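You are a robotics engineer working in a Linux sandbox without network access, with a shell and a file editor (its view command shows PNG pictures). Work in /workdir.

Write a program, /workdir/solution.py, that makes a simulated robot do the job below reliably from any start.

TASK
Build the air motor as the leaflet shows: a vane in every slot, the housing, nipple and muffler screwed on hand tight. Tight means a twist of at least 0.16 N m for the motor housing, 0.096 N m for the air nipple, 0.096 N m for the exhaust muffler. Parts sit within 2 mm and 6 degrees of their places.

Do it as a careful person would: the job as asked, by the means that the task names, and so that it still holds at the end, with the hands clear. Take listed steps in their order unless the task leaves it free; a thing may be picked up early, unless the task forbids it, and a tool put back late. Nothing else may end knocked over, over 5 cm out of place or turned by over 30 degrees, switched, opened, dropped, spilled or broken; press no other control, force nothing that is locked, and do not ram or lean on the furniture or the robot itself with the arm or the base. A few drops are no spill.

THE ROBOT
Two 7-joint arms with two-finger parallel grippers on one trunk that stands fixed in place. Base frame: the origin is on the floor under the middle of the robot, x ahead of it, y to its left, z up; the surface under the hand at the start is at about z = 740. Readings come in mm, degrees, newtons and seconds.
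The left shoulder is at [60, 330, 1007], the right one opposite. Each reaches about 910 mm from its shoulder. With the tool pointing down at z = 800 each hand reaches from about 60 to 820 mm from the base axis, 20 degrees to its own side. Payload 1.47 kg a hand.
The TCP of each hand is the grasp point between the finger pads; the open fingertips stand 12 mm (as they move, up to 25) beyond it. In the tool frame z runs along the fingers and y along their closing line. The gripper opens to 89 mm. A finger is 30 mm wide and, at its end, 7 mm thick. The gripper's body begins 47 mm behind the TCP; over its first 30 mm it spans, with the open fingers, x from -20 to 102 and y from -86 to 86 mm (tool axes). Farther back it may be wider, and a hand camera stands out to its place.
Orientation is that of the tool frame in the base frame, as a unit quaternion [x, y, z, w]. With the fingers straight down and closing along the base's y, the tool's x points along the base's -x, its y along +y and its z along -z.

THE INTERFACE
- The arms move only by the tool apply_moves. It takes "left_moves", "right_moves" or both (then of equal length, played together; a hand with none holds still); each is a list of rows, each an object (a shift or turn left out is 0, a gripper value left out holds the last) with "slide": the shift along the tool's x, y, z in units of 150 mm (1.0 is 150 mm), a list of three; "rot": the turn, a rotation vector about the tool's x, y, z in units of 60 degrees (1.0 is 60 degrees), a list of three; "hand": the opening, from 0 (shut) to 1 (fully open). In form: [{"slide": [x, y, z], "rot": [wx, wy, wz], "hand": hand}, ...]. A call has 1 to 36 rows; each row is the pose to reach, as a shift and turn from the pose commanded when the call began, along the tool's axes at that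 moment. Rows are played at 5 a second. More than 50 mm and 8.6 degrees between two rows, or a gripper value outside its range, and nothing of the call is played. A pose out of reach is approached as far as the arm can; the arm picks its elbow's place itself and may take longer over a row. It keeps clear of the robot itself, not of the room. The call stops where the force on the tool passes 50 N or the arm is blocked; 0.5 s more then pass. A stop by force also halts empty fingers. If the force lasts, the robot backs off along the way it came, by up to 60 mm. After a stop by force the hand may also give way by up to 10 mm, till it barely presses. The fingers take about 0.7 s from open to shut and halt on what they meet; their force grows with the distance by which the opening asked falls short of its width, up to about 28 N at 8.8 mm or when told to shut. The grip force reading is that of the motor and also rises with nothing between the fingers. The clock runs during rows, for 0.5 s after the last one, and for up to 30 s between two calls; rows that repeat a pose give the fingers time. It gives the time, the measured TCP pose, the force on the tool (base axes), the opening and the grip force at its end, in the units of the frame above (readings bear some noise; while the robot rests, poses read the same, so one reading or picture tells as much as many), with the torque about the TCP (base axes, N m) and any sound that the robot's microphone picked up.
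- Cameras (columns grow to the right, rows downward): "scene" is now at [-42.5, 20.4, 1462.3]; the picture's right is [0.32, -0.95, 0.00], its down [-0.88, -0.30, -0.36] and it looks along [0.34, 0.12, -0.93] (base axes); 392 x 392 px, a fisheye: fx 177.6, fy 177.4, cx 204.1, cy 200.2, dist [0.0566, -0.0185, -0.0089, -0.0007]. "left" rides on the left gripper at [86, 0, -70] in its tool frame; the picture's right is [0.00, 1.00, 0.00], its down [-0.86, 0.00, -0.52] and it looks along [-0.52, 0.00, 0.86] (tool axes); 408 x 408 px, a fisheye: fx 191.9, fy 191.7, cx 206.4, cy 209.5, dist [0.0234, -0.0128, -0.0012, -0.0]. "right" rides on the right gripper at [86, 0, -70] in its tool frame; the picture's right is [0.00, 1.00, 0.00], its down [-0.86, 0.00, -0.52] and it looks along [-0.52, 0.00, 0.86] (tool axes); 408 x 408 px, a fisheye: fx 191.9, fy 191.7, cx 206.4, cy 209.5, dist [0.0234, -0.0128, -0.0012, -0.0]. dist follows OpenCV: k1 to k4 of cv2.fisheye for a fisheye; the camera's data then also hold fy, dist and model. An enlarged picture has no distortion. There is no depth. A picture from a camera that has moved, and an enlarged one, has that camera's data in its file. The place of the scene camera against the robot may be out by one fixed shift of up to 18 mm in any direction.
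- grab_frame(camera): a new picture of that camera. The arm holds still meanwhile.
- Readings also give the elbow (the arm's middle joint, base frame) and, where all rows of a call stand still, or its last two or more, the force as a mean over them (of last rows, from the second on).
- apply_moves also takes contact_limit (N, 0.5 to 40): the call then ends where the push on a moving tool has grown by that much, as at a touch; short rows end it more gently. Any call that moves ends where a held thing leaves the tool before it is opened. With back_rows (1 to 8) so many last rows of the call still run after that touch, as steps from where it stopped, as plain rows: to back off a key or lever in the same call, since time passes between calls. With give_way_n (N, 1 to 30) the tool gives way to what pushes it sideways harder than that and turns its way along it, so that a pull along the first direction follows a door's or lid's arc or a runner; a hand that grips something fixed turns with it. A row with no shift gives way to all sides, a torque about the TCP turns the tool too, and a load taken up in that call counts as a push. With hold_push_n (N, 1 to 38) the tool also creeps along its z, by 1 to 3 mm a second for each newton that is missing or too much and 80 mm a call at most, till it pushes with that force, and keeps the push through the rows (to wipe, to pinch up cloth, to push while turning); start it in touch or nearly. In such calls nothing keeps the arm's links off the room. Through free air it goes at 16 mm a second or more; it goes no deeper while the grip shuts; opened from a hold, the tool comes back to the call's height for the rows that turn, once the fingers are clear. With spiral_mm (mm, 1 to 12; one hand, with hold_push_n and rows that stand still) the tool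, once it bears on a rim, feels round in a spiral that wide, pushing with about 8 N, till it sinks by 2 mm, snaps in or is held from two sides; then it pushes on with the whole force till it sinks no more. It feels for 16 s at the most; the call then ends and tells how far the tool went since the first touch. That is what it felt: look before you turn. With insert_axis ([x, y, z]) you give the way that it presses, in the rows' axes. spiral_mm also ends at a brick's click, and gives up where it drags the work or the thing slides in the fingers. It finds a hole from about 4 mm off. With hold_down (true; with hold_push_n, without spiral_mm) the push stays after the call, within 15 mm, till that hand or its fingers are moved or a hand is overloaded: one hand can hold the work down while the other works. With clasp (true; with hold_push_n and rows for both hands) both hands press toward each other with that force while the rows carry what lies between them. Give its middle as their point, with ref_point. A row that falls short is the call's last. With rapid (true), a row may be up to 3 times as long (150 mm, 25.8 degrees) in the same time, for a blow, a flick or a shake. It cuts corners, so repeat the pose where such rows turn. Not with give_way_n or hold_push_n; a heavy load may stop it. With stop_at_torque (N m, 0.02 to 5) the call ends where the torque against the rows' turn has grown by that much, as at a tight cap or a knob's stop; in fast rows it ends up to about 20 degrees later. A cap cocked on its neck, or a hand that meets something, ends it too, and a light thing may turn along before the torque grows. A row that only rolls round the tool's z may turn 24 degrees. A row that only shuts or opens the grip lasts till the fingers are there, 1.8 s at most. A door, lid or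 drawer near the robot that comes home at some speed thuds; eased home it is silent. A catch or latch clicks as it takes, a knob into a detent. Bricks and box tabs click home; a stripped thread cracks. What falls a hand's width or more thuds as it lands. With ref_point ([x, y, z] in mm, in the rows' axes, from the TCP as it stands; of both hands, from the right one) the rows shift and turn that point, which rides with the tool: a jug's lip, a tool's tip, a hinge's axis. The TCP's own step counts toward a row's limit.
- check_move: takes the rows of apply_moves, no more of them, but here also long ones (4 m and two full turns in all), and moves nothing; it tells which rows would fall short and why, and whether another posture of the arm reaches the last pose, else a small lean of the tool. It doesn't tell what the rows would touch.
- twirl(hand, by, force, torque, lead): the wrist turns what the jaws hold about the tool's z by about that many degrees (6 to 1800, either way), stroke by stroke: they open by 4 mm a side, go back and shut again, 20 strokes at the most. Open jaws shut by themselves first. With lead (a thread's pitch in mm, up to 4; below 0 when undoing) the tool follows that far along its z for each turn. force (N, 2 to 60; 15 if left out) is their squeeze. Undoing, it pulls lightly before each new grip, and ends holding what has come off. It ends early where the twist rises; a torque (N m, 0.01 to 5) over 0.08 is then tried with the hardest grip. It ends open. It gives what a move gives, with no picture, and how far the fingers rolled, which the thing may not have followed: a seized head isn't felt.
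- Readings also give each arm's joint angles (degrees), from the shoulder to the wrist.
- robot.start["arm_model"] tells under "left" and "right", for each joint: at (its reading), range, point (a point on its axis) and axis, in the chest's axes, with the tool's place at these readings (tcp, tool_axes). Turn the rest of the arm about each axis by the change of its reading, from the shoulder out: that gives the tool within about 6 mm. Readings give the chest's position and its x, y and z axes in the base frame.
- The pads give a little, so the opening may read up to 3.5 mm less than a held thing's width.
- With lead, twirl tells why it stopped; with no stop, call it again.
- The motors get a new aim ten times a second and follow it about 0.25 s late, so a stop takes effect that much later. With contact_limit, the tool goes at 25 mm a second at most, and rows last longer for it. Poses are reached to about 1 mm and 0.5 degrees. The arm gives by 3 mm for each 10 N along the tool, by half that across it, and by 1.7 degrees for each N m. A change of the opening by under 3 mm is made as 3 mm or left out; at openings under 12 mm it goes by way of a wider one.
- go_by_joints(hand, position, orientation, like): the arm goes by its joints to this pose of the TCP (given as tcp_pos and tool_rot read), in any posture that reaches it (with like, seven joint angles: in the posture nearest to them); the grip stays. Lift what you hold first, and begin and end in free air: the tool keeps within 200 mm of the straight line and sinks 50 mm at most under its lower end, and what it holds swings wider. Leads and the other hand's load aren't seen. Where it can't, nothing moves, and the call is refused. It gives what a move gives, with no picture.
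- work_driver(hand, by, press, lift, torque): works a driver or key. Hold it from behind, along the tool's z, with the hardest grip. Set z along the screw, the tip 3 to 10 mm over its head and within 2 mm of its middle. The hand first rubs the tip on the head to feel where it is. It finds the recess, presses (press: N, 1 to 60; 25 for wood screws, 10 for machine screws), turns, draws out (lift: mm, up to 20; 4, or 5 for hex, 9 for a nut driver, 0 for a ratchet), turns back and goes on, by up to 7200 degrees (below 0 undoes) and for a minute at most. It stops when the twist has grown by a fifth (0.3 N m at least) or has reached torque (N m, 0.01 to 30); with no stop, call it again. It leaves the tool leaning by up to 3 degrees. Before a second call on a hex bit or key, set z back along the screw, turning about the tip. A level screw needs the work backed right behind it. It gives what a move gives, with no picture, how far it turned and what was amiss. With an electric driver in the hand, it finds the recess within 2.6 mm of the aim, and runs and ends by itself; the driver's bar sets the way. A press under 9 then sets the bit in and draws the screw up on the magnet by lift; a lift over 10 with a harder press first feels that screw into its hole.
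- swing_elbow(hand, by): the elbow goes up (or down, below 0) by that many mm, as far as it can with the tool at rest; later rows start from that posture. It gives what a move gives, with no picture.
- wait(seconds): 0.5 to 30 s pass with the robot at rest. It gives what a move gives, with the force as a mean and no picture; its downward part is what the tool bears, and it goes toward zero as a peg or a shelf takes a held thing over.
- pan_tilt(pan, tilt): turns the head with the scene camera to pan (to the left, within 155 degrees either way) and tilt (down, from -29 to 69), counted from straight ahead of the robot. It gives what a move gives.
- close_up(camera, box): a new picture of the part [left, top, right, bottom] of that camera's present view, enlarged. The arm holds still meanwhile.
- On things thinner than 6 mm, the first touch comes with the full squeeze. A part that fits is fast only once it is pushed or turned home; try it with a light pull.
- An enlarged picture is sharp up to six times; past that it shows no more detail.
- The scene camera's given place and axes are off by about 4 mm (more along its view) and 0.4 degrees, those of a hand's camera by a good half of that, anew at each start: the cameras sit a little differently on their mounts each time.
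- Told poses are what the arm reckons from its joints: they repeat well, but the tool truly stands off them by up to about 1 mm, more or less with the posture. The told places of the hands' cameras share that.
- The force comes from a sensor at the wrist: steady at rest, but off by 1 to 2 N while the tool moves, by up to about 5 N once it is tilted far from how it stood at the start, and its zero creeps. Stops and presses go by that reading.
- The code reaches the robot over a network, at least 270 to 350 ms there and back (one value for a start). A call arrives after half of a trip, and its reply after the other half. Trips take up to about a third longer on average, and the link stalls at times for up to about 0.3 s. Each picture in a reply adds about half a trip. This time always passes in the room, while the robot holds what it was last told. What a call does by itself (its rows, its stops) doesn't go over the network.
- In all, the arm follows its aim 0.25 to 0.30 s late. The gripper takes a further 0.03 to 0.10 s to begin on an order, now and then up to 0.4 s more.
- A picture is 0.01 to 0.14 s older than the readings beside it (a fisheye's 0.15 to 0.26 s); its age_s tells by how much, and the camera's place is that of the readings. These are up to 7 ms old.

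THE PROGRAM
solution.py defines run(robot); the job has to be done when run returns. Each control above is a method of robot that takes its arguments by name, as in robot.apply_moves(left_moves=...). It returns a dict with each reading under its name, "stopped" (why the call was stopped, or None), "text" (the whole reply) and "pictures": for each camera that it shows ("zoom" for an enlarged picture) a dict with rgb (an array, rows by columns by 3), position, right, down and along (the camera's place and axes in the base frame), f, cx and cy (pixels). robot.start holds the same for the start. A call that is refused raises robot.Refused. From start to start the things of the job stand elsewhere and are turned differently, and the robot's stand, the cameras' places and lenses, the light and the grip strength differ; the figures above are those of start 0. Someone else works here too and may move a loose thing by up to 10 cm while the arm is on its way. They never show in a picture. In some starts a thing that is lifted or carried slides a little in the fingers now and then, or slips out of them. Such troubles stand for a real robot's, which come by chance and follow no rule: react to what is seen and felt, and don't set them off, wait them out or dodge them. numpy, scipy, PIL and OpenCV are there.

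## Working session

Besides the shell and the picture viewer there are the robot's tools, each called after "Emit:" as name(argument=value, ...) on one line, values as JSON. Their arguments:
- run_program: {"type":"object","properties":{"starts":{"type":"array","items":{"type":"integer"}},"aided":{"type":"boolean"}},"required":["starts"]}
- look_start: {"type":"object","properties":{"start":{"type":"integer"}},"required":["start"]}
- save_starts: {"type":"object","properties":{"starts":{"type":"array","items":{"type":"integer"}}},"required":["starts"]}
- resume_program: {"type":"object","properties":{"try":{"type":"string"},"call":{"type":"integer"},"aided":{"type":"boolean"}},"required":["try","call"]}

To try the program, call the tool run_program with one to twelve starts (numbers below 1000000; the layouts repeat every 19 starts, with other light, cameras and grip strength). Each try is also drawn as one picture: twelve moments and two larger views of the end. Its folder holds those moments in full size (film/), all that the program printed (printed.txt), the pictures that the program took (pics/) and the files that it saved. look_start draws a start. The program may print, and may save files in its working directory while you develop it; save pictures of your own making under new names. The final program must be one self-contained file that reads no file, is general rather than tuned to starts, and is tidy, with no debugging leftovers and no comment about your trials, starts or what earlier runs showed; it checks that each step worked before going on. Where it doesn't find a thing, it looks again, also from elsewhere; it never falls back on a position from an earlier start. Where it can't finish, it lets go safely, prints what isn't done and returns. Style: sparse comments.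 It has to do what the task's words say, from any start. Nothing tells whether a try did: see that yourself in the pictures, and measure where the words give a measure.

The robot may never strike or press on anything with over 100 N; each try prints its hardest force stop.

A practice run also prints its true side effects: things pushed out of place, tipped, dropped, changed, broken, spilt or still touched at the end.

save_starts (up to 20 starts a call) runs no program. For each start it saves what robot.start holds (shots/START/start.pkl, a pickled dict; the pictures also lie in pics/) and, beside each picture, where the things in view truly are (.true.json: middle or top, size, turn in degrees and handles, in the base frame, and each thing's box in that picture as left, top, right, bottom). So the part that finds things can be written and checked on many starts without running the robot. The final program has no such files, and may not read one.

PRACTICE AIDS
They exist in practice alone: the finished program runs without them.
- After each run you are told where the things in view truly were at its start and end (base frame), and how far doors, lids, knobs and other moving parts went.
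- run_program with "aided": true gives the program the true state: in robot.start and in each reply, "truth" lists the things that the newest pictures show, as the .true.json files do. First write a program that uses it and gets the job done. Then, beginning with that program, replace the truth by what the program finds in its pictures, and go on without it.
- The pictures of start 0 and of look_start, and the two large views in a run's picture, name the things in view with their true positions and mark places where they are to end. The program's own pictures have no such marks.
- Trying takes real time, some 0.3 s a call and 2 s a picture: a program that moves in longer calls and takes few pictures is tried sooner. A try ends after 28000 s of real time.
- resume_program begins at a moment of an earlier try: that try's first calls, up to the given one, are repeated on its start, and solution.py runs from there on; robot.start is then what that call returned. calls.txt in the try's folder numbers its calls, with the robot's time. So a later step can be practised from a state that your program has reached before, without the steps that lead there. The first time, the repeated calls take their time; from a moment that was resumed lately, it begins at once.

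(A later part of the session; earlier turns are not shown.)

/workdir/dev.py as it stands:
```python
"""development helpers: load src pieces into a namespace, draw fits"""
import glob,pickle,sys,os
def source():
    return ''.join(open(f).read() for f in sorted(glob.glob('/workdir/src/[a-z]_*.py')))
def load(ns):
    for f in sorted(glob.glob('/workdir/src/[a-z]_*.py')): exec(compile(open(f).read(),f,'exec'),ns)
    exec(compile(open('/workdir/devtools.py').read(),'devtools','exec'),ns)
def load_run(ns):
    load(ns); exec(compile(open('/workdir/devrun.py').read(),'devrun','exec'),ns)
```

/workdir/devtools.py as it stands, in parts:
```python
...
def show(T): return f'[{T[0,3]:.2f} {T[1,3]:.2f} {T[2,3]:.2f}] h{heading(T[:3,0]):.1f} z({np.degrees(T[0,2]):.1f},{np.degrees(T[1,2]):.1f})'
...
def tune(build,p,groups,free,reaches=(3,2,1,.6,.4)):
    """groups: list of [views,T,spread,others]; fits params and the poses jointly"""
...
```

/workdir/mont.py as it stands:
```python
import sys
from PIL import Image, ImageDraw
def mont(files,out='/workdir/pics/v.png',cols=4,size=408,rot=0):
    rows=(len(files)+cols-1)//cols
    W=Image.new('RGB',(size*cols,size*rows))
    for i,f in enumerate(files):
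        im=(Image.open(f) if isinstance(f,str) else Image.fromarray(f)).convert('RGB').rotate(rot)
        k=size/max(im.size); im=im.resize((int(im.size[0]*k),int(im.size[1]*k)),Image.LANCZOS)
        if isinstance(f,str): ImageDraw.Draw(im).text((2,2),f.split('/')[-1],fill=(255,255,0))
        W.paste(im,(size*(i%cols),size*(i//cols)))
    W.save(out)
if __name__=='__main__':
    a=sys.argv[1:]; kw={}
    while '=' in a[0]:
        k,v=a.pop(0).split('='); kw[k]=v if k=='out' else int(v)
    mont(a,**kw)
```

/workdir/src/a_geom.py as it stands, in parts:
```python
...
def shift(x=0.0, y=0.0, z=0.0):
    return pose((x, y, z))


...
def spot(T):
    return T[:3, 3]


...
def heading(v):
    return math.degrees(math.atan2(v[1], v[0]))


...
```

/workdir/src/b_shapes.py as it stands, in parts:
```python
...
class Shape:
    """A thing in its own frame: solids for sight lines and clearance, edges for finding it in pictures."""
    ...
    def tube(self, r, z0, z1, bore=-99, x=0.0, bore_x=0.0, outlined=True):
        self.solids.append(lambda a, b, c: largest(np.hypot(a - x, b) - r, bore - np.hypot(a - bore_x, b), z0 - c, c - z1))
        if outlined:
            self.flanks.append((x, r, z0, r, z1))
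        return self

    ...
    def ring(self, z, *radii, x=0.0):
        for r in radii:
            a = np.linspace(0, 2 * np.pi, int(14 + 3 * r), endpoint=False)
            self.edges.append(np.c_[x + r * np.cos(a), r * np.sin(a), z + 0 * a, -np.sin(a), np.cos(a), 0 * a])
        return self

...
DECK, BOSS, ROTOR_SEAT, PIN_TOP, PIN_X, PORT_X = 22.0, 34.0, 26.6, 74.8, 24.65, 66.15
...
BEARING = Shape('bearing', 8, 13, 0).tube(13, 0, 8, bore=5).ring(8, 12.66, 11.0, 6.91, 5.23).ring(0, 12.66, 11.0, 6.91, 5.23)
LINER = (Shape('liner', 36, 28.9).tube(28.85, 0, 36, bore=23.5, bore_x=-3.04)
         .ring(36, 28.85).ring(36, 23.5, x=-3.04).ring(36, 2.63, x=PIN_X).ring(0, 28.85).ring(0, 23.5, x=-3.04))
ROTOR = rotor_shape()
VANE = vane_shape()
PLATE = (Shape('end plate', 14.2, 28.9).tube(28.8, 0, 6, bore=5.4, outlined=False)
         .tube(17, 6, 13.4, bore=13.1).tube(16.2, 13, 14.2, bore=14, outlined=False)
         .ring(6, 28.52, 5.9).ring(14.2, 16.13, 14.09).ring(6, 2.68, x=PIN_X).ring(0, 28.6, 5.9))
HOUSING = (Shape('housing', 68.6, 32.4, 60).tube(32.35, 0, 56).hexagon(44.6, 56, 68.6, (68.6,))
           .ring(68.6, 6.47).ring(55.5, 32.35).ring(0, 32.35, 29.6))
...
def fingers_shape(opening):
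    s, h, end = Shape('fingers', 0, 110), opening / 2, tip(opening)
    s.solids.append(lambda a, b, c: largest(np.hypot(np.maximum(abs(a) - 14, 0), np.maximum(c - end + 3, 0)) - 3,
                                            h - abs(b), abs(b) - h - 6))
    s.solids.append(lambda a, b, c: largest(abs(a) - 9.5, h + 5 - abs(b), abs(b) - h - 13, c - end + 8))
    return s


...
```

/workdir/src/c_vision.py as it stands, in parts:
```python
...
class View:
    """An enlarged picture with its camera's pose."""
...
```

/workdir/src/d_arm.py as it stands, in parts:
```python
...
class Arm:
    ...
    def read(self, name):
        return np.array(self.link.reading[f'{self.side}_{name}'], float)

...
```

```bash
cd /workdir && grep -h "SEAT" runs/026_start35/log.txt runs/026_start36/log.txt | cut -c1-60 | tr '\n' ';'; python3 mont.py cols=2 size=760 runs/029_start48/o347.jpg runs/029_start48/o404.jpg
```

```text
[80 135s] SEAT bearing 26.49 26.0;[106 182s] SEAT liner 34.13 34.0;[136 236s] SEAT rotor 26.65 26.6;[179 314s] SEAT vane 8.49 7.6;[242 424s] SEAT vane 7.14 7.6;[267 464s] SEAT vane 7.9 7.6;[298 511s] SEAT vane 7.61 7.6;[326 553s] SEAT vane 7.17 7.6;[352 592s] SEAT vane 9.48 7.6;[378 638s] SEAT end plate 70.56 70.0;[411 694s] SEAT bearing 77.66 76.0;[422 711s] SEAT bearing 76.48 76.0;[452 765s] SEAT housing 29.41 27.3;[520 888s] SEAT housing 24.11 22.6;[565 978s] SEAT nipple 17.6 17.7;[683 1164s] SEAT nipple 13.92 13.8;[745 1290s] SEAT muffler 17.91 17.7;[841 1444s] SEAT muffler 14.97 13.8;[65 116s] SEAT bearing 26.18 26.0;[90 166s] SEAT liner 34.36 34.0;[114 218s] SEAT rotor 28.14 26.6;[156 286s] SEAT vane 9.24 7.6;[232 394s] SEAT vane 8.44 7.6;[257 436s] SEAT vane 7.25 7.6;[288 483s] SEAT vane 8.26 7.6;[318 535s] SEAT vane 9.94 7.6;[348 585s] SEAT vane None 7.6;
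```

View /workdir/pics/v.png

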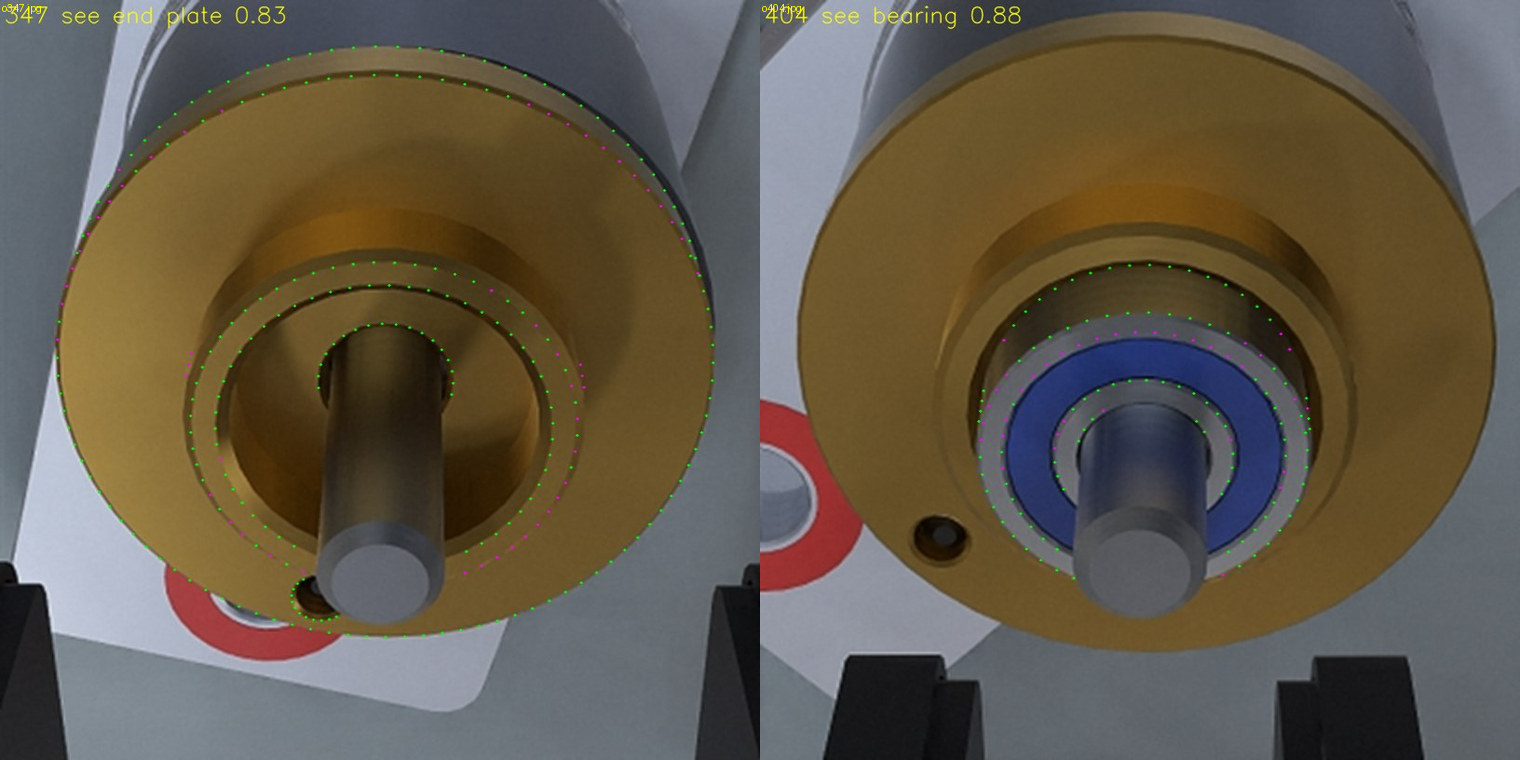

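```bash
cd /workdir && cat > t18.py <<'E'
import dev; dev.load(globals())
import glob
def views(name,kinds,runs='029_*'):
    N={v.name:v for v in (MANIFOLD,BEARING,LINER,ROTOR,VANE,PLATE,HOUSING,NIPPLE,MUFFLER)}
    for f in sorted(glob.glob(f'runs/{runs}/views.pkl')):
        for n,kind,nm,d,before,T,others,arms in pickle.load(open(f,'rb')):
            if nm==name and kind in kinds:
                v=View(d[0],d[1],d[2]); o=[(N[a],S) for a,S in others if a in N]
                o+=[(fingers_shape(round(op)),t) for t,op in arms]
                yield f,n,kind,v,before,T,o
if __name__=='__main__':
    G=[]
    for f,n,kind,v,before,T,o in views('end plate',('see',)):
        if before[2,3]>800: G.append([[v],before,(1,1,0.2,.2,.2,3),o])
        elif norm(spot(T)-spot(before))<4: G.append([[v],T,(3,3,0.4,.2,.2,3),o])
    print(len(G))
    def build(p): return (Shape('end plate', 14.2, 28.9).tube(28.8, 0, 6, bore=5.4, outlined=False)
         .tube(17, 6, 13.4, bore=13.1).tube(16.2, 13, 14.2, bore=14, outlined=False)
         .ring(p['z1'], p['r1']).ring(6,p['r2']).ring(p['z3'], p['r3'], p['r4']).ring(6, 2.68, x=PIN_X).ring(p['z0'], p['r0']).ring(0,5.9))
    tune(build,dict(z1=6,r1=28.52,r2=5.9,z3=14.2,r3=16.13,r4=14.09,z0=0,r0=28.6),G,['r1','r2','z3','r3','r4','r0','z0'],(1,.6,.4))
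    for g in G: print(show(g[1]))
E
python3 t18.py
```

```text
14
{'z1': 6.0, 'r1': 28.77, 'r2': 5.96, 'z3': 14.16, 'r3': 16.24, 'r4': 14.22, 'z0': 0.18, 'r0': 29.11}
[530.94 238.41 739.28] h-48.3 z(0.0,-0.0)
[520.92 -67.98 809.74] h89.3 z(-0.1,-0.1)
[620.05 297.22 739.75] h-145.6 z(-0.0,-0.0)
[621.71 -20.34 810.13] h89.6 z(-0.1,0.0)
[397.67 377.93 739.70] h84.1 z(-0.2,-0.0)
[550.80 128.06 810.16] h90.8 z(-0.2,-0.2)
[461.04 194.76 739.58] h27.3 z(0.1,-0.1)
[570.22 130.57 809.96] h90.2 z(0.0,-0.2)
[608.65 178.84 739.63] h-19.3 z(0.0,-0.1)
[569.88 29.90 810.00] h90.3 z(0.1,-0.0)
[607.26 387.12 739.87] h-32.8 z(-0.0,0.1)
[620.37 129.20 810.03] h89.9 z(-0.0,0.0)
[483.38 190.22 739.76] h9.8 z(0.1,-0.1)
[670.27 130.06 809.89] h90.8 z(-0.2,-0.0)
```

```bash
cd /workdir && python3 - <<'E'
p='src/b_shapes.py'; s=open(p).read()
a=s.index("PLATE = ("); b=s.index("HOUSING = (")
s=s[:a]+'''PLATE = (Shape('end plate', 14.2, 29.1).tube(29, 0, 6, bore=5.4, outlined=False)
         .tube(17, 6, 13.4, bore=13.1).tube(16.3, 13, 14.2, bore=14.1, outlined=False)
         .ring(6, 28.74, 5.95).ring(14.2, 16.22, 14.2).ring(6, 2.68, x=PIN_X).ring(0.2, 29.05, 5.9))
'''+s[b:]
open(p,'w').write(s)
E
cat > t19.py <<'E'
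from t18 import *
import sys
for run in sys.argv[1:]:
  L=pickle.load(open(f'runs/{run}/views.pkl','rb')); M=None; seen=set()
  for n,kind,nm,d,before,T,others,arms in L:
    if kind=='see' and nm=='manifold': M=T
    if kind=='see' and M is not None and nm in('rotor','bearing','end plate','liner') and norm((spot(T)-spot(M))[:2])<5:
        v=View(*d); seen.add(nm); fing=[(fingers_shape(round(op)),t) for t,op in arms]
        sh,z=(PLATE,70) if 'end plate' in seen else (LINER,34)
        if 'liner' not in seen: continue
        o=fing+[(ROTOR,M@shift(z=26.6))]*('rotor' in seen)+[(BEARING,T)]*(nm=='bearing')
        S,sc=fit([v],sh,M@shift(z=z),(1,1,.05,.05,.05,3),o,1.2)
        R=inv(M)@S; print(run,n,nm,sh.name,f'{sc:.2f}',spot(R)[:2],f'{heading(R[:3,0]):.1f}','| part',spot(inv(M)@T))
E
python3 t19.py 029_start48 029_start45
```

```text
029_start48 134 liner liner 0.73 [0.03 0.15] -1.2 | part [ 0.11  0.07 34.18]
029_start48 200 rotor liner 0.80 [ 0.09 -0.  ] -0.5 | part [ 0.4   0.08 26.83]
029_start48 213 rotor liner 0.83 [0.1  0.02] -1.3 | part [-0.11 -0.26 26.6 ]
029_start48 217 rotor liner 0.79 [0.03 0.17] -1.5 | part [-0.25 -0.13 26.6 ]
029_start48 222 rotor liner 0.81 [0.11 0.  ] -1.3 | part [ 0.08 -0.65 26.6 ]
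029_start48 235 rotor liner 0.84 [0.05 0.02] -1.4 | part [ 0.27 -0.58 26.6 ]
029_start48 239 rotor liner 0.78 [-0.04 -0.05] 1.3 | part [ 0.18 -0.75 26.6 ]
029_start48 244 rotor liner 0.78 [ 0.15 -0.08] 1.6 | part [ 0.42 -1.14 26.6 ]
029_start48 256 rotor liner 0.87 [0.38 0.22] 0.1 | part [ 0.66 -0.63 26.6 ]
029_start48 260 rotor liner 0.85 [0.39 0.31] 0.7 | part [ 0.63 -0.45 26.6 ]
029_start48 265 rotor liner 0.82 [0.38 0.53] 0.9 | part [ 0.74 -0.26 26.6 ]
029_start48 277 rotor liner 0.81 [0.03 0.35] -1.2 | part [ 0.51  0.2  26.6 ]
029_start48 280 rotor liner 0.79 [0.27 0.61] 0.5 | part [ 0.67  0.2  26.6 ]
029_start48 285 rotor liner 0.82 [-0.19  0.85] 0.3 | part [ 0.19  0.39 26.6 ]
029_start48 298 rotor liner 0.78 [0.09 0.64] -1.6 | part [ 0.13 -0.09 26.6 ]
029_start48 302 rotor liner 0.73 [0.04 0.82] -1.4 | part [-0.21  0.67 26.61]
029_start48 307 rotor liner 0.74 [0.23 0.57] -1.0 | part [-0.4  0.4 26.6]
029_start48 319 rotor liner 0.78 [0.13 0.53] -1.8 | part [ 0.01 -0.1  26.6 ]
029_start48 323 rotor liner 0.76 [-0.15  0.43] -1.6 | part [ 0.1   0.07 26.6 ]
029_start48 328 rotor liner 0.77 [0.18 0.45] -1.8 | part [-0.79 -0.72 26.6 ]
029_start48 347 end plate end plate 0.86 [ 0.81 -0.29] 0.9 | part [-0.62 -0.57 72.42]
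029_start48 396 bearing end plate 0.87 [0.29 0.81] -1.4 | part [-0.1  -0.03 82.95]
029_start48 404 bearing end plate 0.89 [0.32 0.3 ] -1.3 | part [ 0.02 -0.04 82.69]
029_start45 81 liner liner 0.75 [-0.07 -0.51] -0.1 | part [ 0.08 -0.28 34.4 ]
029_start45 100 rotor liner 0.79 [-0.08 -0.34] -0.2 | part [ 0.63 -0.19 26.84]
029_start45 113 rotor liner 0.80 [-0.31 -0.21] -0.9 | part [ 0.12 -0.08 26.6 ]
029_start45 117 rotor liner 0.79 [-0.2 -0.1] -0.7 | part [ 0.2   0.03 26.6 ]
029_start45 122 rotor liner 0.78 [-0.33 -0.16] -0.3 | part [ 0.15 -0.09 26.6 ]
029_start45 135 rotor liner 0.78 [-0.09 -0.11] -0.6 | part [ 0.39 -0.37 26.6 ]
029_start45 138 rotor liner 0.74 [-0.21 -0.11] 0.5 | part [ 0.91  0.37 26.6 ]
029_start45 143 rotor liner 0.77 [-0.24 -0.29] -0.2 | part [ 0.32 -0.43 26.6 ]
029_start45 155 rotor liner 0.83 [ 0.15 -0.02] 0.7 | part [ 0.73 -0.15 26.6 ]
029_start45 159 rotor liner 0.82 [0.1 0.2] 1.1 | part [ 0.64  0.03 26.6 ]
029_start45 164 rotor liner 0.78 [0.41 0.38] 1.2 | part [ 0.84 -0.64 26.6 ]
029_start45 176 rotor liner 0.73 [0.37 0.58] -0.3 | part [ 0.49 -0.04 26.6 ]
029_start45 179 rotor liner 0.73 [0.35 0.42] -0.0 | part [ 0.5  -0.14 26.6 ]
029_start45 184 rotor liner 0.69 [0.18 0.34] 0.0 | part [ 0.37  0.56 26.6 ]
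029_start45 196 rotor liner 0.77 [-0.02  0.49] -0.1 | part [ 0.55 -0.04 26.6 ]
029_start45 199 rotor liner 0.78 [-0.03  0.37] -1.3 | part [ 0.72  0.36 26.6 ]
029_start45 204 rotor liner 0.79 [-0.06  0.66] 0.2 | part [ 0.7   0.33 26.6 ]
029_start45 216 rotor liner 0.81 [-0.11  0.3 ] -1.4 | part [ 0.33  0.16 26.6 ]
029_start45 219 rotor liner 0.78 [-0.11  0.35] -1.3 | part [ 0.7   0.04 26.6 ]
029_start45 224 rotor liner 0.80 [0.14 0.22] -1.3 | part [-0.3   0.02 26.6 ]
029_start45 243 end plate end plate 0.89 [-0.72 -0.33] -0.0 | part [ 0.66 -0.72 72.35]
029_start45 300 bearing end plate 0.76 [0.37 0.53] -1.0 | part [ 0.13 -0.6  77.84]
029_start45 308 bearing end plate 0.73 [0.25 0.3 ] -0.9 | part [ 0.05 -0.61 77.6 ]
```

```bash
cd /workdir && wc -l src/* && cat src/a_geom.py src/b_shapes.py
```

```text
   83 src/a_geom.py
  195 src/b_shapes.py
  182 src/c_vision.py
  152 src/c_zfind.py
  207 src/d_arm.py
  303 src/e_cell.py
  149 src/f_plan.py
  217 src/g_hands.py
  265 src/h_job.py
 1753 total
"""Builds the air motor with two arms, guided by edge models of the parts in the hand cameras."""
import math
from collections import namedtuple
from contextlib import suppress
from functools import cached_property, lru_cache, reduce
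from itertools import chain, product

import cv2
import numpy as np
from scipy.spatial.transform import Rotation

inv = np.linalg.inv
norm = np.linalg.norm
X, Y, Z = np.eye(3)


class Trouble(Exception):
    """A step did not work and may be tried again."""


class Impasse(Trouble):
    """There is no use in trying again."""


# ---------------------------------------------------------------- poses (4 x 4, mm and degrees)

def pose(p=(0, 0, 0), R=np.eye(3)):
    T = np.eye(4)
    T[:3, :3], T[:3, 3] = R, p
    return T


def shift(x=0.0, y=0.0, z=0.0):
    return pose((x, y, z))


def turn(vector):
    return pose(R=cv2.Rodrigues(np.radians(np.asarray(vector, float)))[0])


def turn_of(T):
    return Rotation.from_matrix(T[:3, :3]).as_rotvec(degrees=True)


def spot(T):
    return T[:3, 3]


def apply(T, points):
    return np.asarray(points, float) @ T[:3, :3].T + spot(T)


def unit(v):
    return v / (norm(v, axis=-1, keepdims=True) + 1e-12)


def angle(a, b):
    return math.degrees(math.acos(np.clip(unit(a) @ unit(b), -1, 1)))


def heading(v):
    return math.degrees(math.atan2(v[1], v[0]))


def tilt(T):
    return angle(T[:3, 2], Z)


def wrap(degrees, period=360):
    return (degrees + period / 2) % period - period / 2


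def aim(yaw=0.0, pitch=0.0):
    """Tool turned downward; at yaw 0 the camera is on the -x side and pitch leans the fingers to +x."""
    return turn(Z * yaw) @ turn(Y * (180 - pitch))


def yaw_of(tool):
    return heading(tool[:3, 1]) - 90


def grid(*axes):
    return np.stack(np.meshgrid(*axes, indexing='ij'), -1).reshape(-1, len(axes))


# ---------------------------------------------------------------- shapes

def largest(*values):
    return reduce(np.maximum, values)


class Shape:
    """A thing in its own frame: solids for sight lines and clearance, edges for finding it in pictures."""

    def __init__(self, name, height=0.0, radius=0.0, period=360):
        self.name, self.height, self.radius, self.period = name, height, radius, period
        self.solids, self.flanks, self.edges = [], [], []

    def tube(self, r, z0, z1, bore=-99, x=0.0, bore_x=0.0, outlined=True):
        self.solids.append(lambda a, b, c: largest(np.hypot(a - x, b) - r, bore - np.hypot(a - bore_x, b), z0 - c, c - z1))
        if outlined:
            self.flanks.append((x, r, z0, r, z1))
        return self

    def lathe(self, *profile):
        radii, levels = zip(*profile)
        self.solids.append(lambda a, b, c: largest(np.hypot(a, b) - np.interp(c, levels, radii), levels[0] - c, c - levels[-1]))
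        self.flanks += [(0, *low, *high) for low, high in zip(profile, profile[1:])]
        for r, z in profile:
            self.ring(z, r)
        return self

    def block(self, xs, ys, zs):
        self.solids.append(lambda a, b, c: largest(xs[0] - a, a - xs[1], ys[0] - b, b - ys[1], zs[0] - c, c - zs[1]))
        return self

    def hexagon(self, across, z0, z1, levels):
        self.solids.append(lambda a, b, c: largest(np.maximum(abs(b), abs(a) * 0.866 + abs(b) * 0.5) - across / 2,
                                                   z0 - c, c - z1))
        corners = [turn(Z * 60 * k)[:3, 0] * across / math.sqrt(3) for k in range(7)]
        for a, b in zip(corners, corners[1:]):
            for z in levels:
                self.line(a + Z * z, b + Z * z)
            self.line(a + Z * z0, a + Z * z1)
        return self

    def ring(self, z, *radii, x=0.0):
        for r in radii:
            a = np.linspace(0, 2 * np.pi, int(14 + 3 * r), endpoint=False)
            self.edges.append(np.c_[x + r * np.cos(a), r * np.sin(a), z + 0 * a, -np.sin(a), np.cos(a), 0 * a])
        return self

    def line(self, a, b, step=1.3):
        self.edges.append(line(a, b, step))
        return self

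    @cached_property
    def hull(self):
        return np.vstack(self.edges)[:, :3]

    def distance(self, points):
        return reduce(np.minimum, [solid(*np.moveaxis(points, -1, 0)) for solid in self.solids])

    def outline(self, eye):
        """Points and directions of all edges, with the flanks of round solids as seen from eye."""
        rows = list(self.edges)
        for x, r0, z0, r1, z1 in self.flanks:
            d = eye - X * x
            lean = (r0 + (r1 - r0) * (d[2] - z0) / (z1 - z0)) / (norm(d[:2]) + 1e-6)
            for side in (-1, 1) if abs(lean) < 0.9 else ():
                out = turn(Z * (heading(d) + side * math.degrees(math.acos(lean))))[:3, 0]
                rows.append(line(X * x + out * r0 + Z * z0, X * x + out * r1 + Z * z1, 1.3 + r0 / 25))
        return np.vstack(rows)


def line(a, b, step):
    a, b = np.array(a, float), np.array(b, float)
    n = max(1, int(norm(b - a) / step))
    along = (np.arange(n)[:, None] + 1) / (n + 1)
    return np.c_[a + along * (b - a), np.tile(unit(b - a), (n, 1))]


# Heights above the manifold's foot; its x axis points to the dowel pin and the red IN port.
DECK, BOSS, ROTOR_SEAT, PIN_TOP, PIN_X, PORT_X = 22.0, 34.0, 26.6, 74.8, 24.65, 66.15


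def manifold_shape():
    s = Shape('manifold', BOSS, 86).block((-82, 82), (-33, 33), (0, DECK))
    s.tube(29, DECK, BOSS, bore=13.1, outlined=False).tube(1.9, BOSS, PIN_TOP, x=PIN_X)
    s.ring(BOSS - 0.35, 28.62, 14.2)
    for k in (-1, 1):
        s.ring(DECK, 13.15, 7.9, x=k * PORT_X)
        s.line((-77, k * 32.85, DECK), (77, k * 32.85, DECK), 2.5).line((k * 81.9, -28, DECK), (k * 81.9, 28, DECK), 2.5)
    return s


def rotor_shape():
    s = Shape('rotor', 79.4, 20, 60).tube(5, 0, 7.6, outlined=False).tube(20, 7.6, 43.2).tube(4.95, 43.2, 78.3)
    s.ring(79.4, 3.6).ring(7.6, 19.7).ring(0, 4.2)
    for k in range(6):
        T = turn(Z * 60 * k)
        s.line(*apply(T, [(8.83, -2.05, 43.2), (8.83, 2.05, 43.2)]), 1.0)
        for y in (-2.05, 2.05):
            s.line(*apply(T, [(8.83, y, 43.2), (19.6, y, 43.2)]), 1.0)
        a = np.radians(np.linspace(10, 50, 8) + 60 * k)
        s.edges.append(np.c_[19.7 * np.cos(a), 19.7 * np.sin(a), 43.2 + 0 * a, -np.sin(a), np.cos(a), 0 * a])
    return s


def vane_shape():
    s = Shape('vane', 35.6, 5.2, 180).block((-5, 5), (-1.5, 1.5), (0, 35.6))
    for k, z in product((-1, 1), (0, 35.6)):
        s.line((-5, 1.5 * k, z), (5, 1.5 * k, z), 0.9).line((5 * k, -1.5, z), (5 * k, 1.5, z), 0.5)
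    for x, y in product((-5, 5), (-1.5, 1.5)):
        s.line((x, y, 0), (x, y, 35.6))
    return s


def fitting_shape(name, *top):
    s = Shape(name, top[-1][1], 10, 60).lathe((5.1, 0), (6.2, 1.2), (6.2, 8.8)).lathe(*top)
    return s.hexagon(17.05, 8.8, 20.1, (9.67, 19.35))


def rack_shape(long, wide, high):
    s = Shape('rack', high, long + 5, 180).block((-wide, wide), (-long, long), (0, high))
    for k in (-1, 1):
        s.line((k * wide, -long, high), (k * wide, long, high), 4).line((-wide, k * long, high), (wide, k * long, high))
    return s


def stand_shape(lean):
    """The room that a leaflet stand takes behind its front edge."""
    s = Shape('stand', 0, 500).line((0, -150, 0), (0, 150, 0), 3)
    s.solids.append(lambda a, b, c: largest((np.minimum(lean * c, 120) - a) / math.hypot(1, lean), abs(b) - 260, c - 270))
    return s


MANIFOLD = manifold_shape()
BEARING = Shape('bearing', 8, 13, 0).tube(13, 0, 8, bore=5).ring(8, 12.66, 11.0, 6.91, 5.23).ring(0, 12.66, 11.0, 6.91, 5.23)
LINER = (Shape('liner', 36, 28.9).tube(28.85, 0, 36, bore=23.5, bore_x=-3.04)
         .ring(36, 28.85).ring(36, 23.5, x=-3.04).ring(36, 2.63, x=PIN_X).ring(0, 28.85).ring(0, 23.5, x=-3.04))
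ROTOR = rotor_shape()
VANE = vane_shape()
PLATE = (Shape('end plate', 14.2, 29.1).tube(29, 0, 6, bore=5.4, outlined=False)
         .tube(17, 6, 13.4, bore=13.1).tube(16.3, 13, 14.2, bore=14.1, outlined=False)
         .ring(6, 28.74, 5.95).ring(14.2, 16.22, 14.2).ring(6, 2.68, x=PIN_X).ring(0.2, 29.05, 5.9))
HOUSING = (Shape('housing', 68.6, 32.4, 60).tube(32.35, 0, 56).hexagon(44.6, 56, 68.6, (68.6,))
           .ring(68.6, 6.47).ring(55.5, 32.35).ring(0, 32.35, 29.6))
NIPPLE = fitting_shape('nipple', (6, 20.1), (6, 27.1), (4, 29.1), (4, 32.1), (5.85, 34.1), (5.85, 37.1), (4, 39.1), (4, 44.1))
MUFFLER = fitting_shape('muffler', (7.75, 20.1), (6.2, 39.8), (4.5, 42.1))
VANE_RACK = rack_shape(115, 19.7, 16.5)
BEARING_RACK = rack_shape(135.3, 28.1, 15)
RACK_PLACES = {VANE_RACK: [(VANE, shift(y=y, z=3.9)) for y in range(-90, 91, 36)],
               BEARING_RACK: [(BEARING, shift(y=y, z=24)) for y in (42.5, -13.5)]}
LEAFLET = stand_shape(0.24)
LEAFLET_BACK = stand_shape(0.8)


def tip(opening):
    """How far the fingertips stand beyond the TCP."""
    return math.sqrt(55 ** 2 - (opening / 2 - 9.03) ** 2) - 29.84


def open_fingers_shape():
    s = Shape('fingers')
    for k in (-1, 1):
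        s.line((-13.5, 44.06 * k, -16), (-13.5, 44.06 * k, 6)).line((-9, 44.06 * k, 10), (9, 44.06 * k, 10))
        s.line((17.5, 50.44 * k, -6), (17.5, 50.44 * k, 5)).line((9.5, 57.3 * k, -17), (9.5, 57.3 * k, -5))
        s.line((16.2, 46.2 * k, 9.35), (16.2, 49.9 * k, 9.35), 0.4)
    return s


OPEN_FINGERS = open_fingers_shape()


@lru_cache(maxsize=None)
def fingers_shape(opening):
    s, h, end = Shape('fingers', 0, 110), opening / 2, tip(opening)
    s.solids.append(lambda a, b, c: largest(np.hypot(np.maximum(abs(a) - 14, 0), np.maximum(c - end + 3, 0)) - 3,
                                            h - abs(b), abs(b) - h - 6))
    s.solids.append(lambda a, b, c: largest(abs(a) - 9.5, h + 5 - abs(b), abs(b) - h - 13, c - end + 8))
    return s


@lru_cache(maxsize=None)
def hand_points(opening):
    """The surface of fingers, links, gripper body, camera and wrist in the tool frame."""
    h, end, span = opening / 2, tip(opening), np.linspace
    corner = [(k * (13.9 + 2.6 * math.cos(a)), end - 2.6 + 2.6 * math.sin(a)) for k in (-1, 1) for a in span(0, np.pi / 2, 5)]
    plate = np.r_[corner, grid(span(-9, 9, 7), [end]), grid(span(-16.5, 16.5, 11), end - span(5, 38, 11))]
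    side = np.vstack([np.insert(plate, 1, y, 1) for y in (h, h + 6)]
                     + [grid(span(-9.5, 9.5, 5), [h + 13], end - span(8, 40, 9)),
                        grid(span(-18, 18, 4), span(h, h + 20, 4), [end - 40]),
                        grid(span(-18, 18, 4), span(8, 57 + 0.33 * opening, 9), [-24, -38])])
    a = span(0, 2 * np.pi, 24, endpoint=False)
    wrist = [np.c_[48 * np.cos(a), 48 * np.sin(a), z + 0 * a] for z in span(-110, -290, 8)]
    return np.vstack([side, side * [1, -1, 1], grid(span(-21, 21, 5), span(-55, 55, 11), [-47, -75, -100]),
                      grid(span(30, 103, 7), span(-25, 25, 5), [-47, -75, -100]), *wrist])
```

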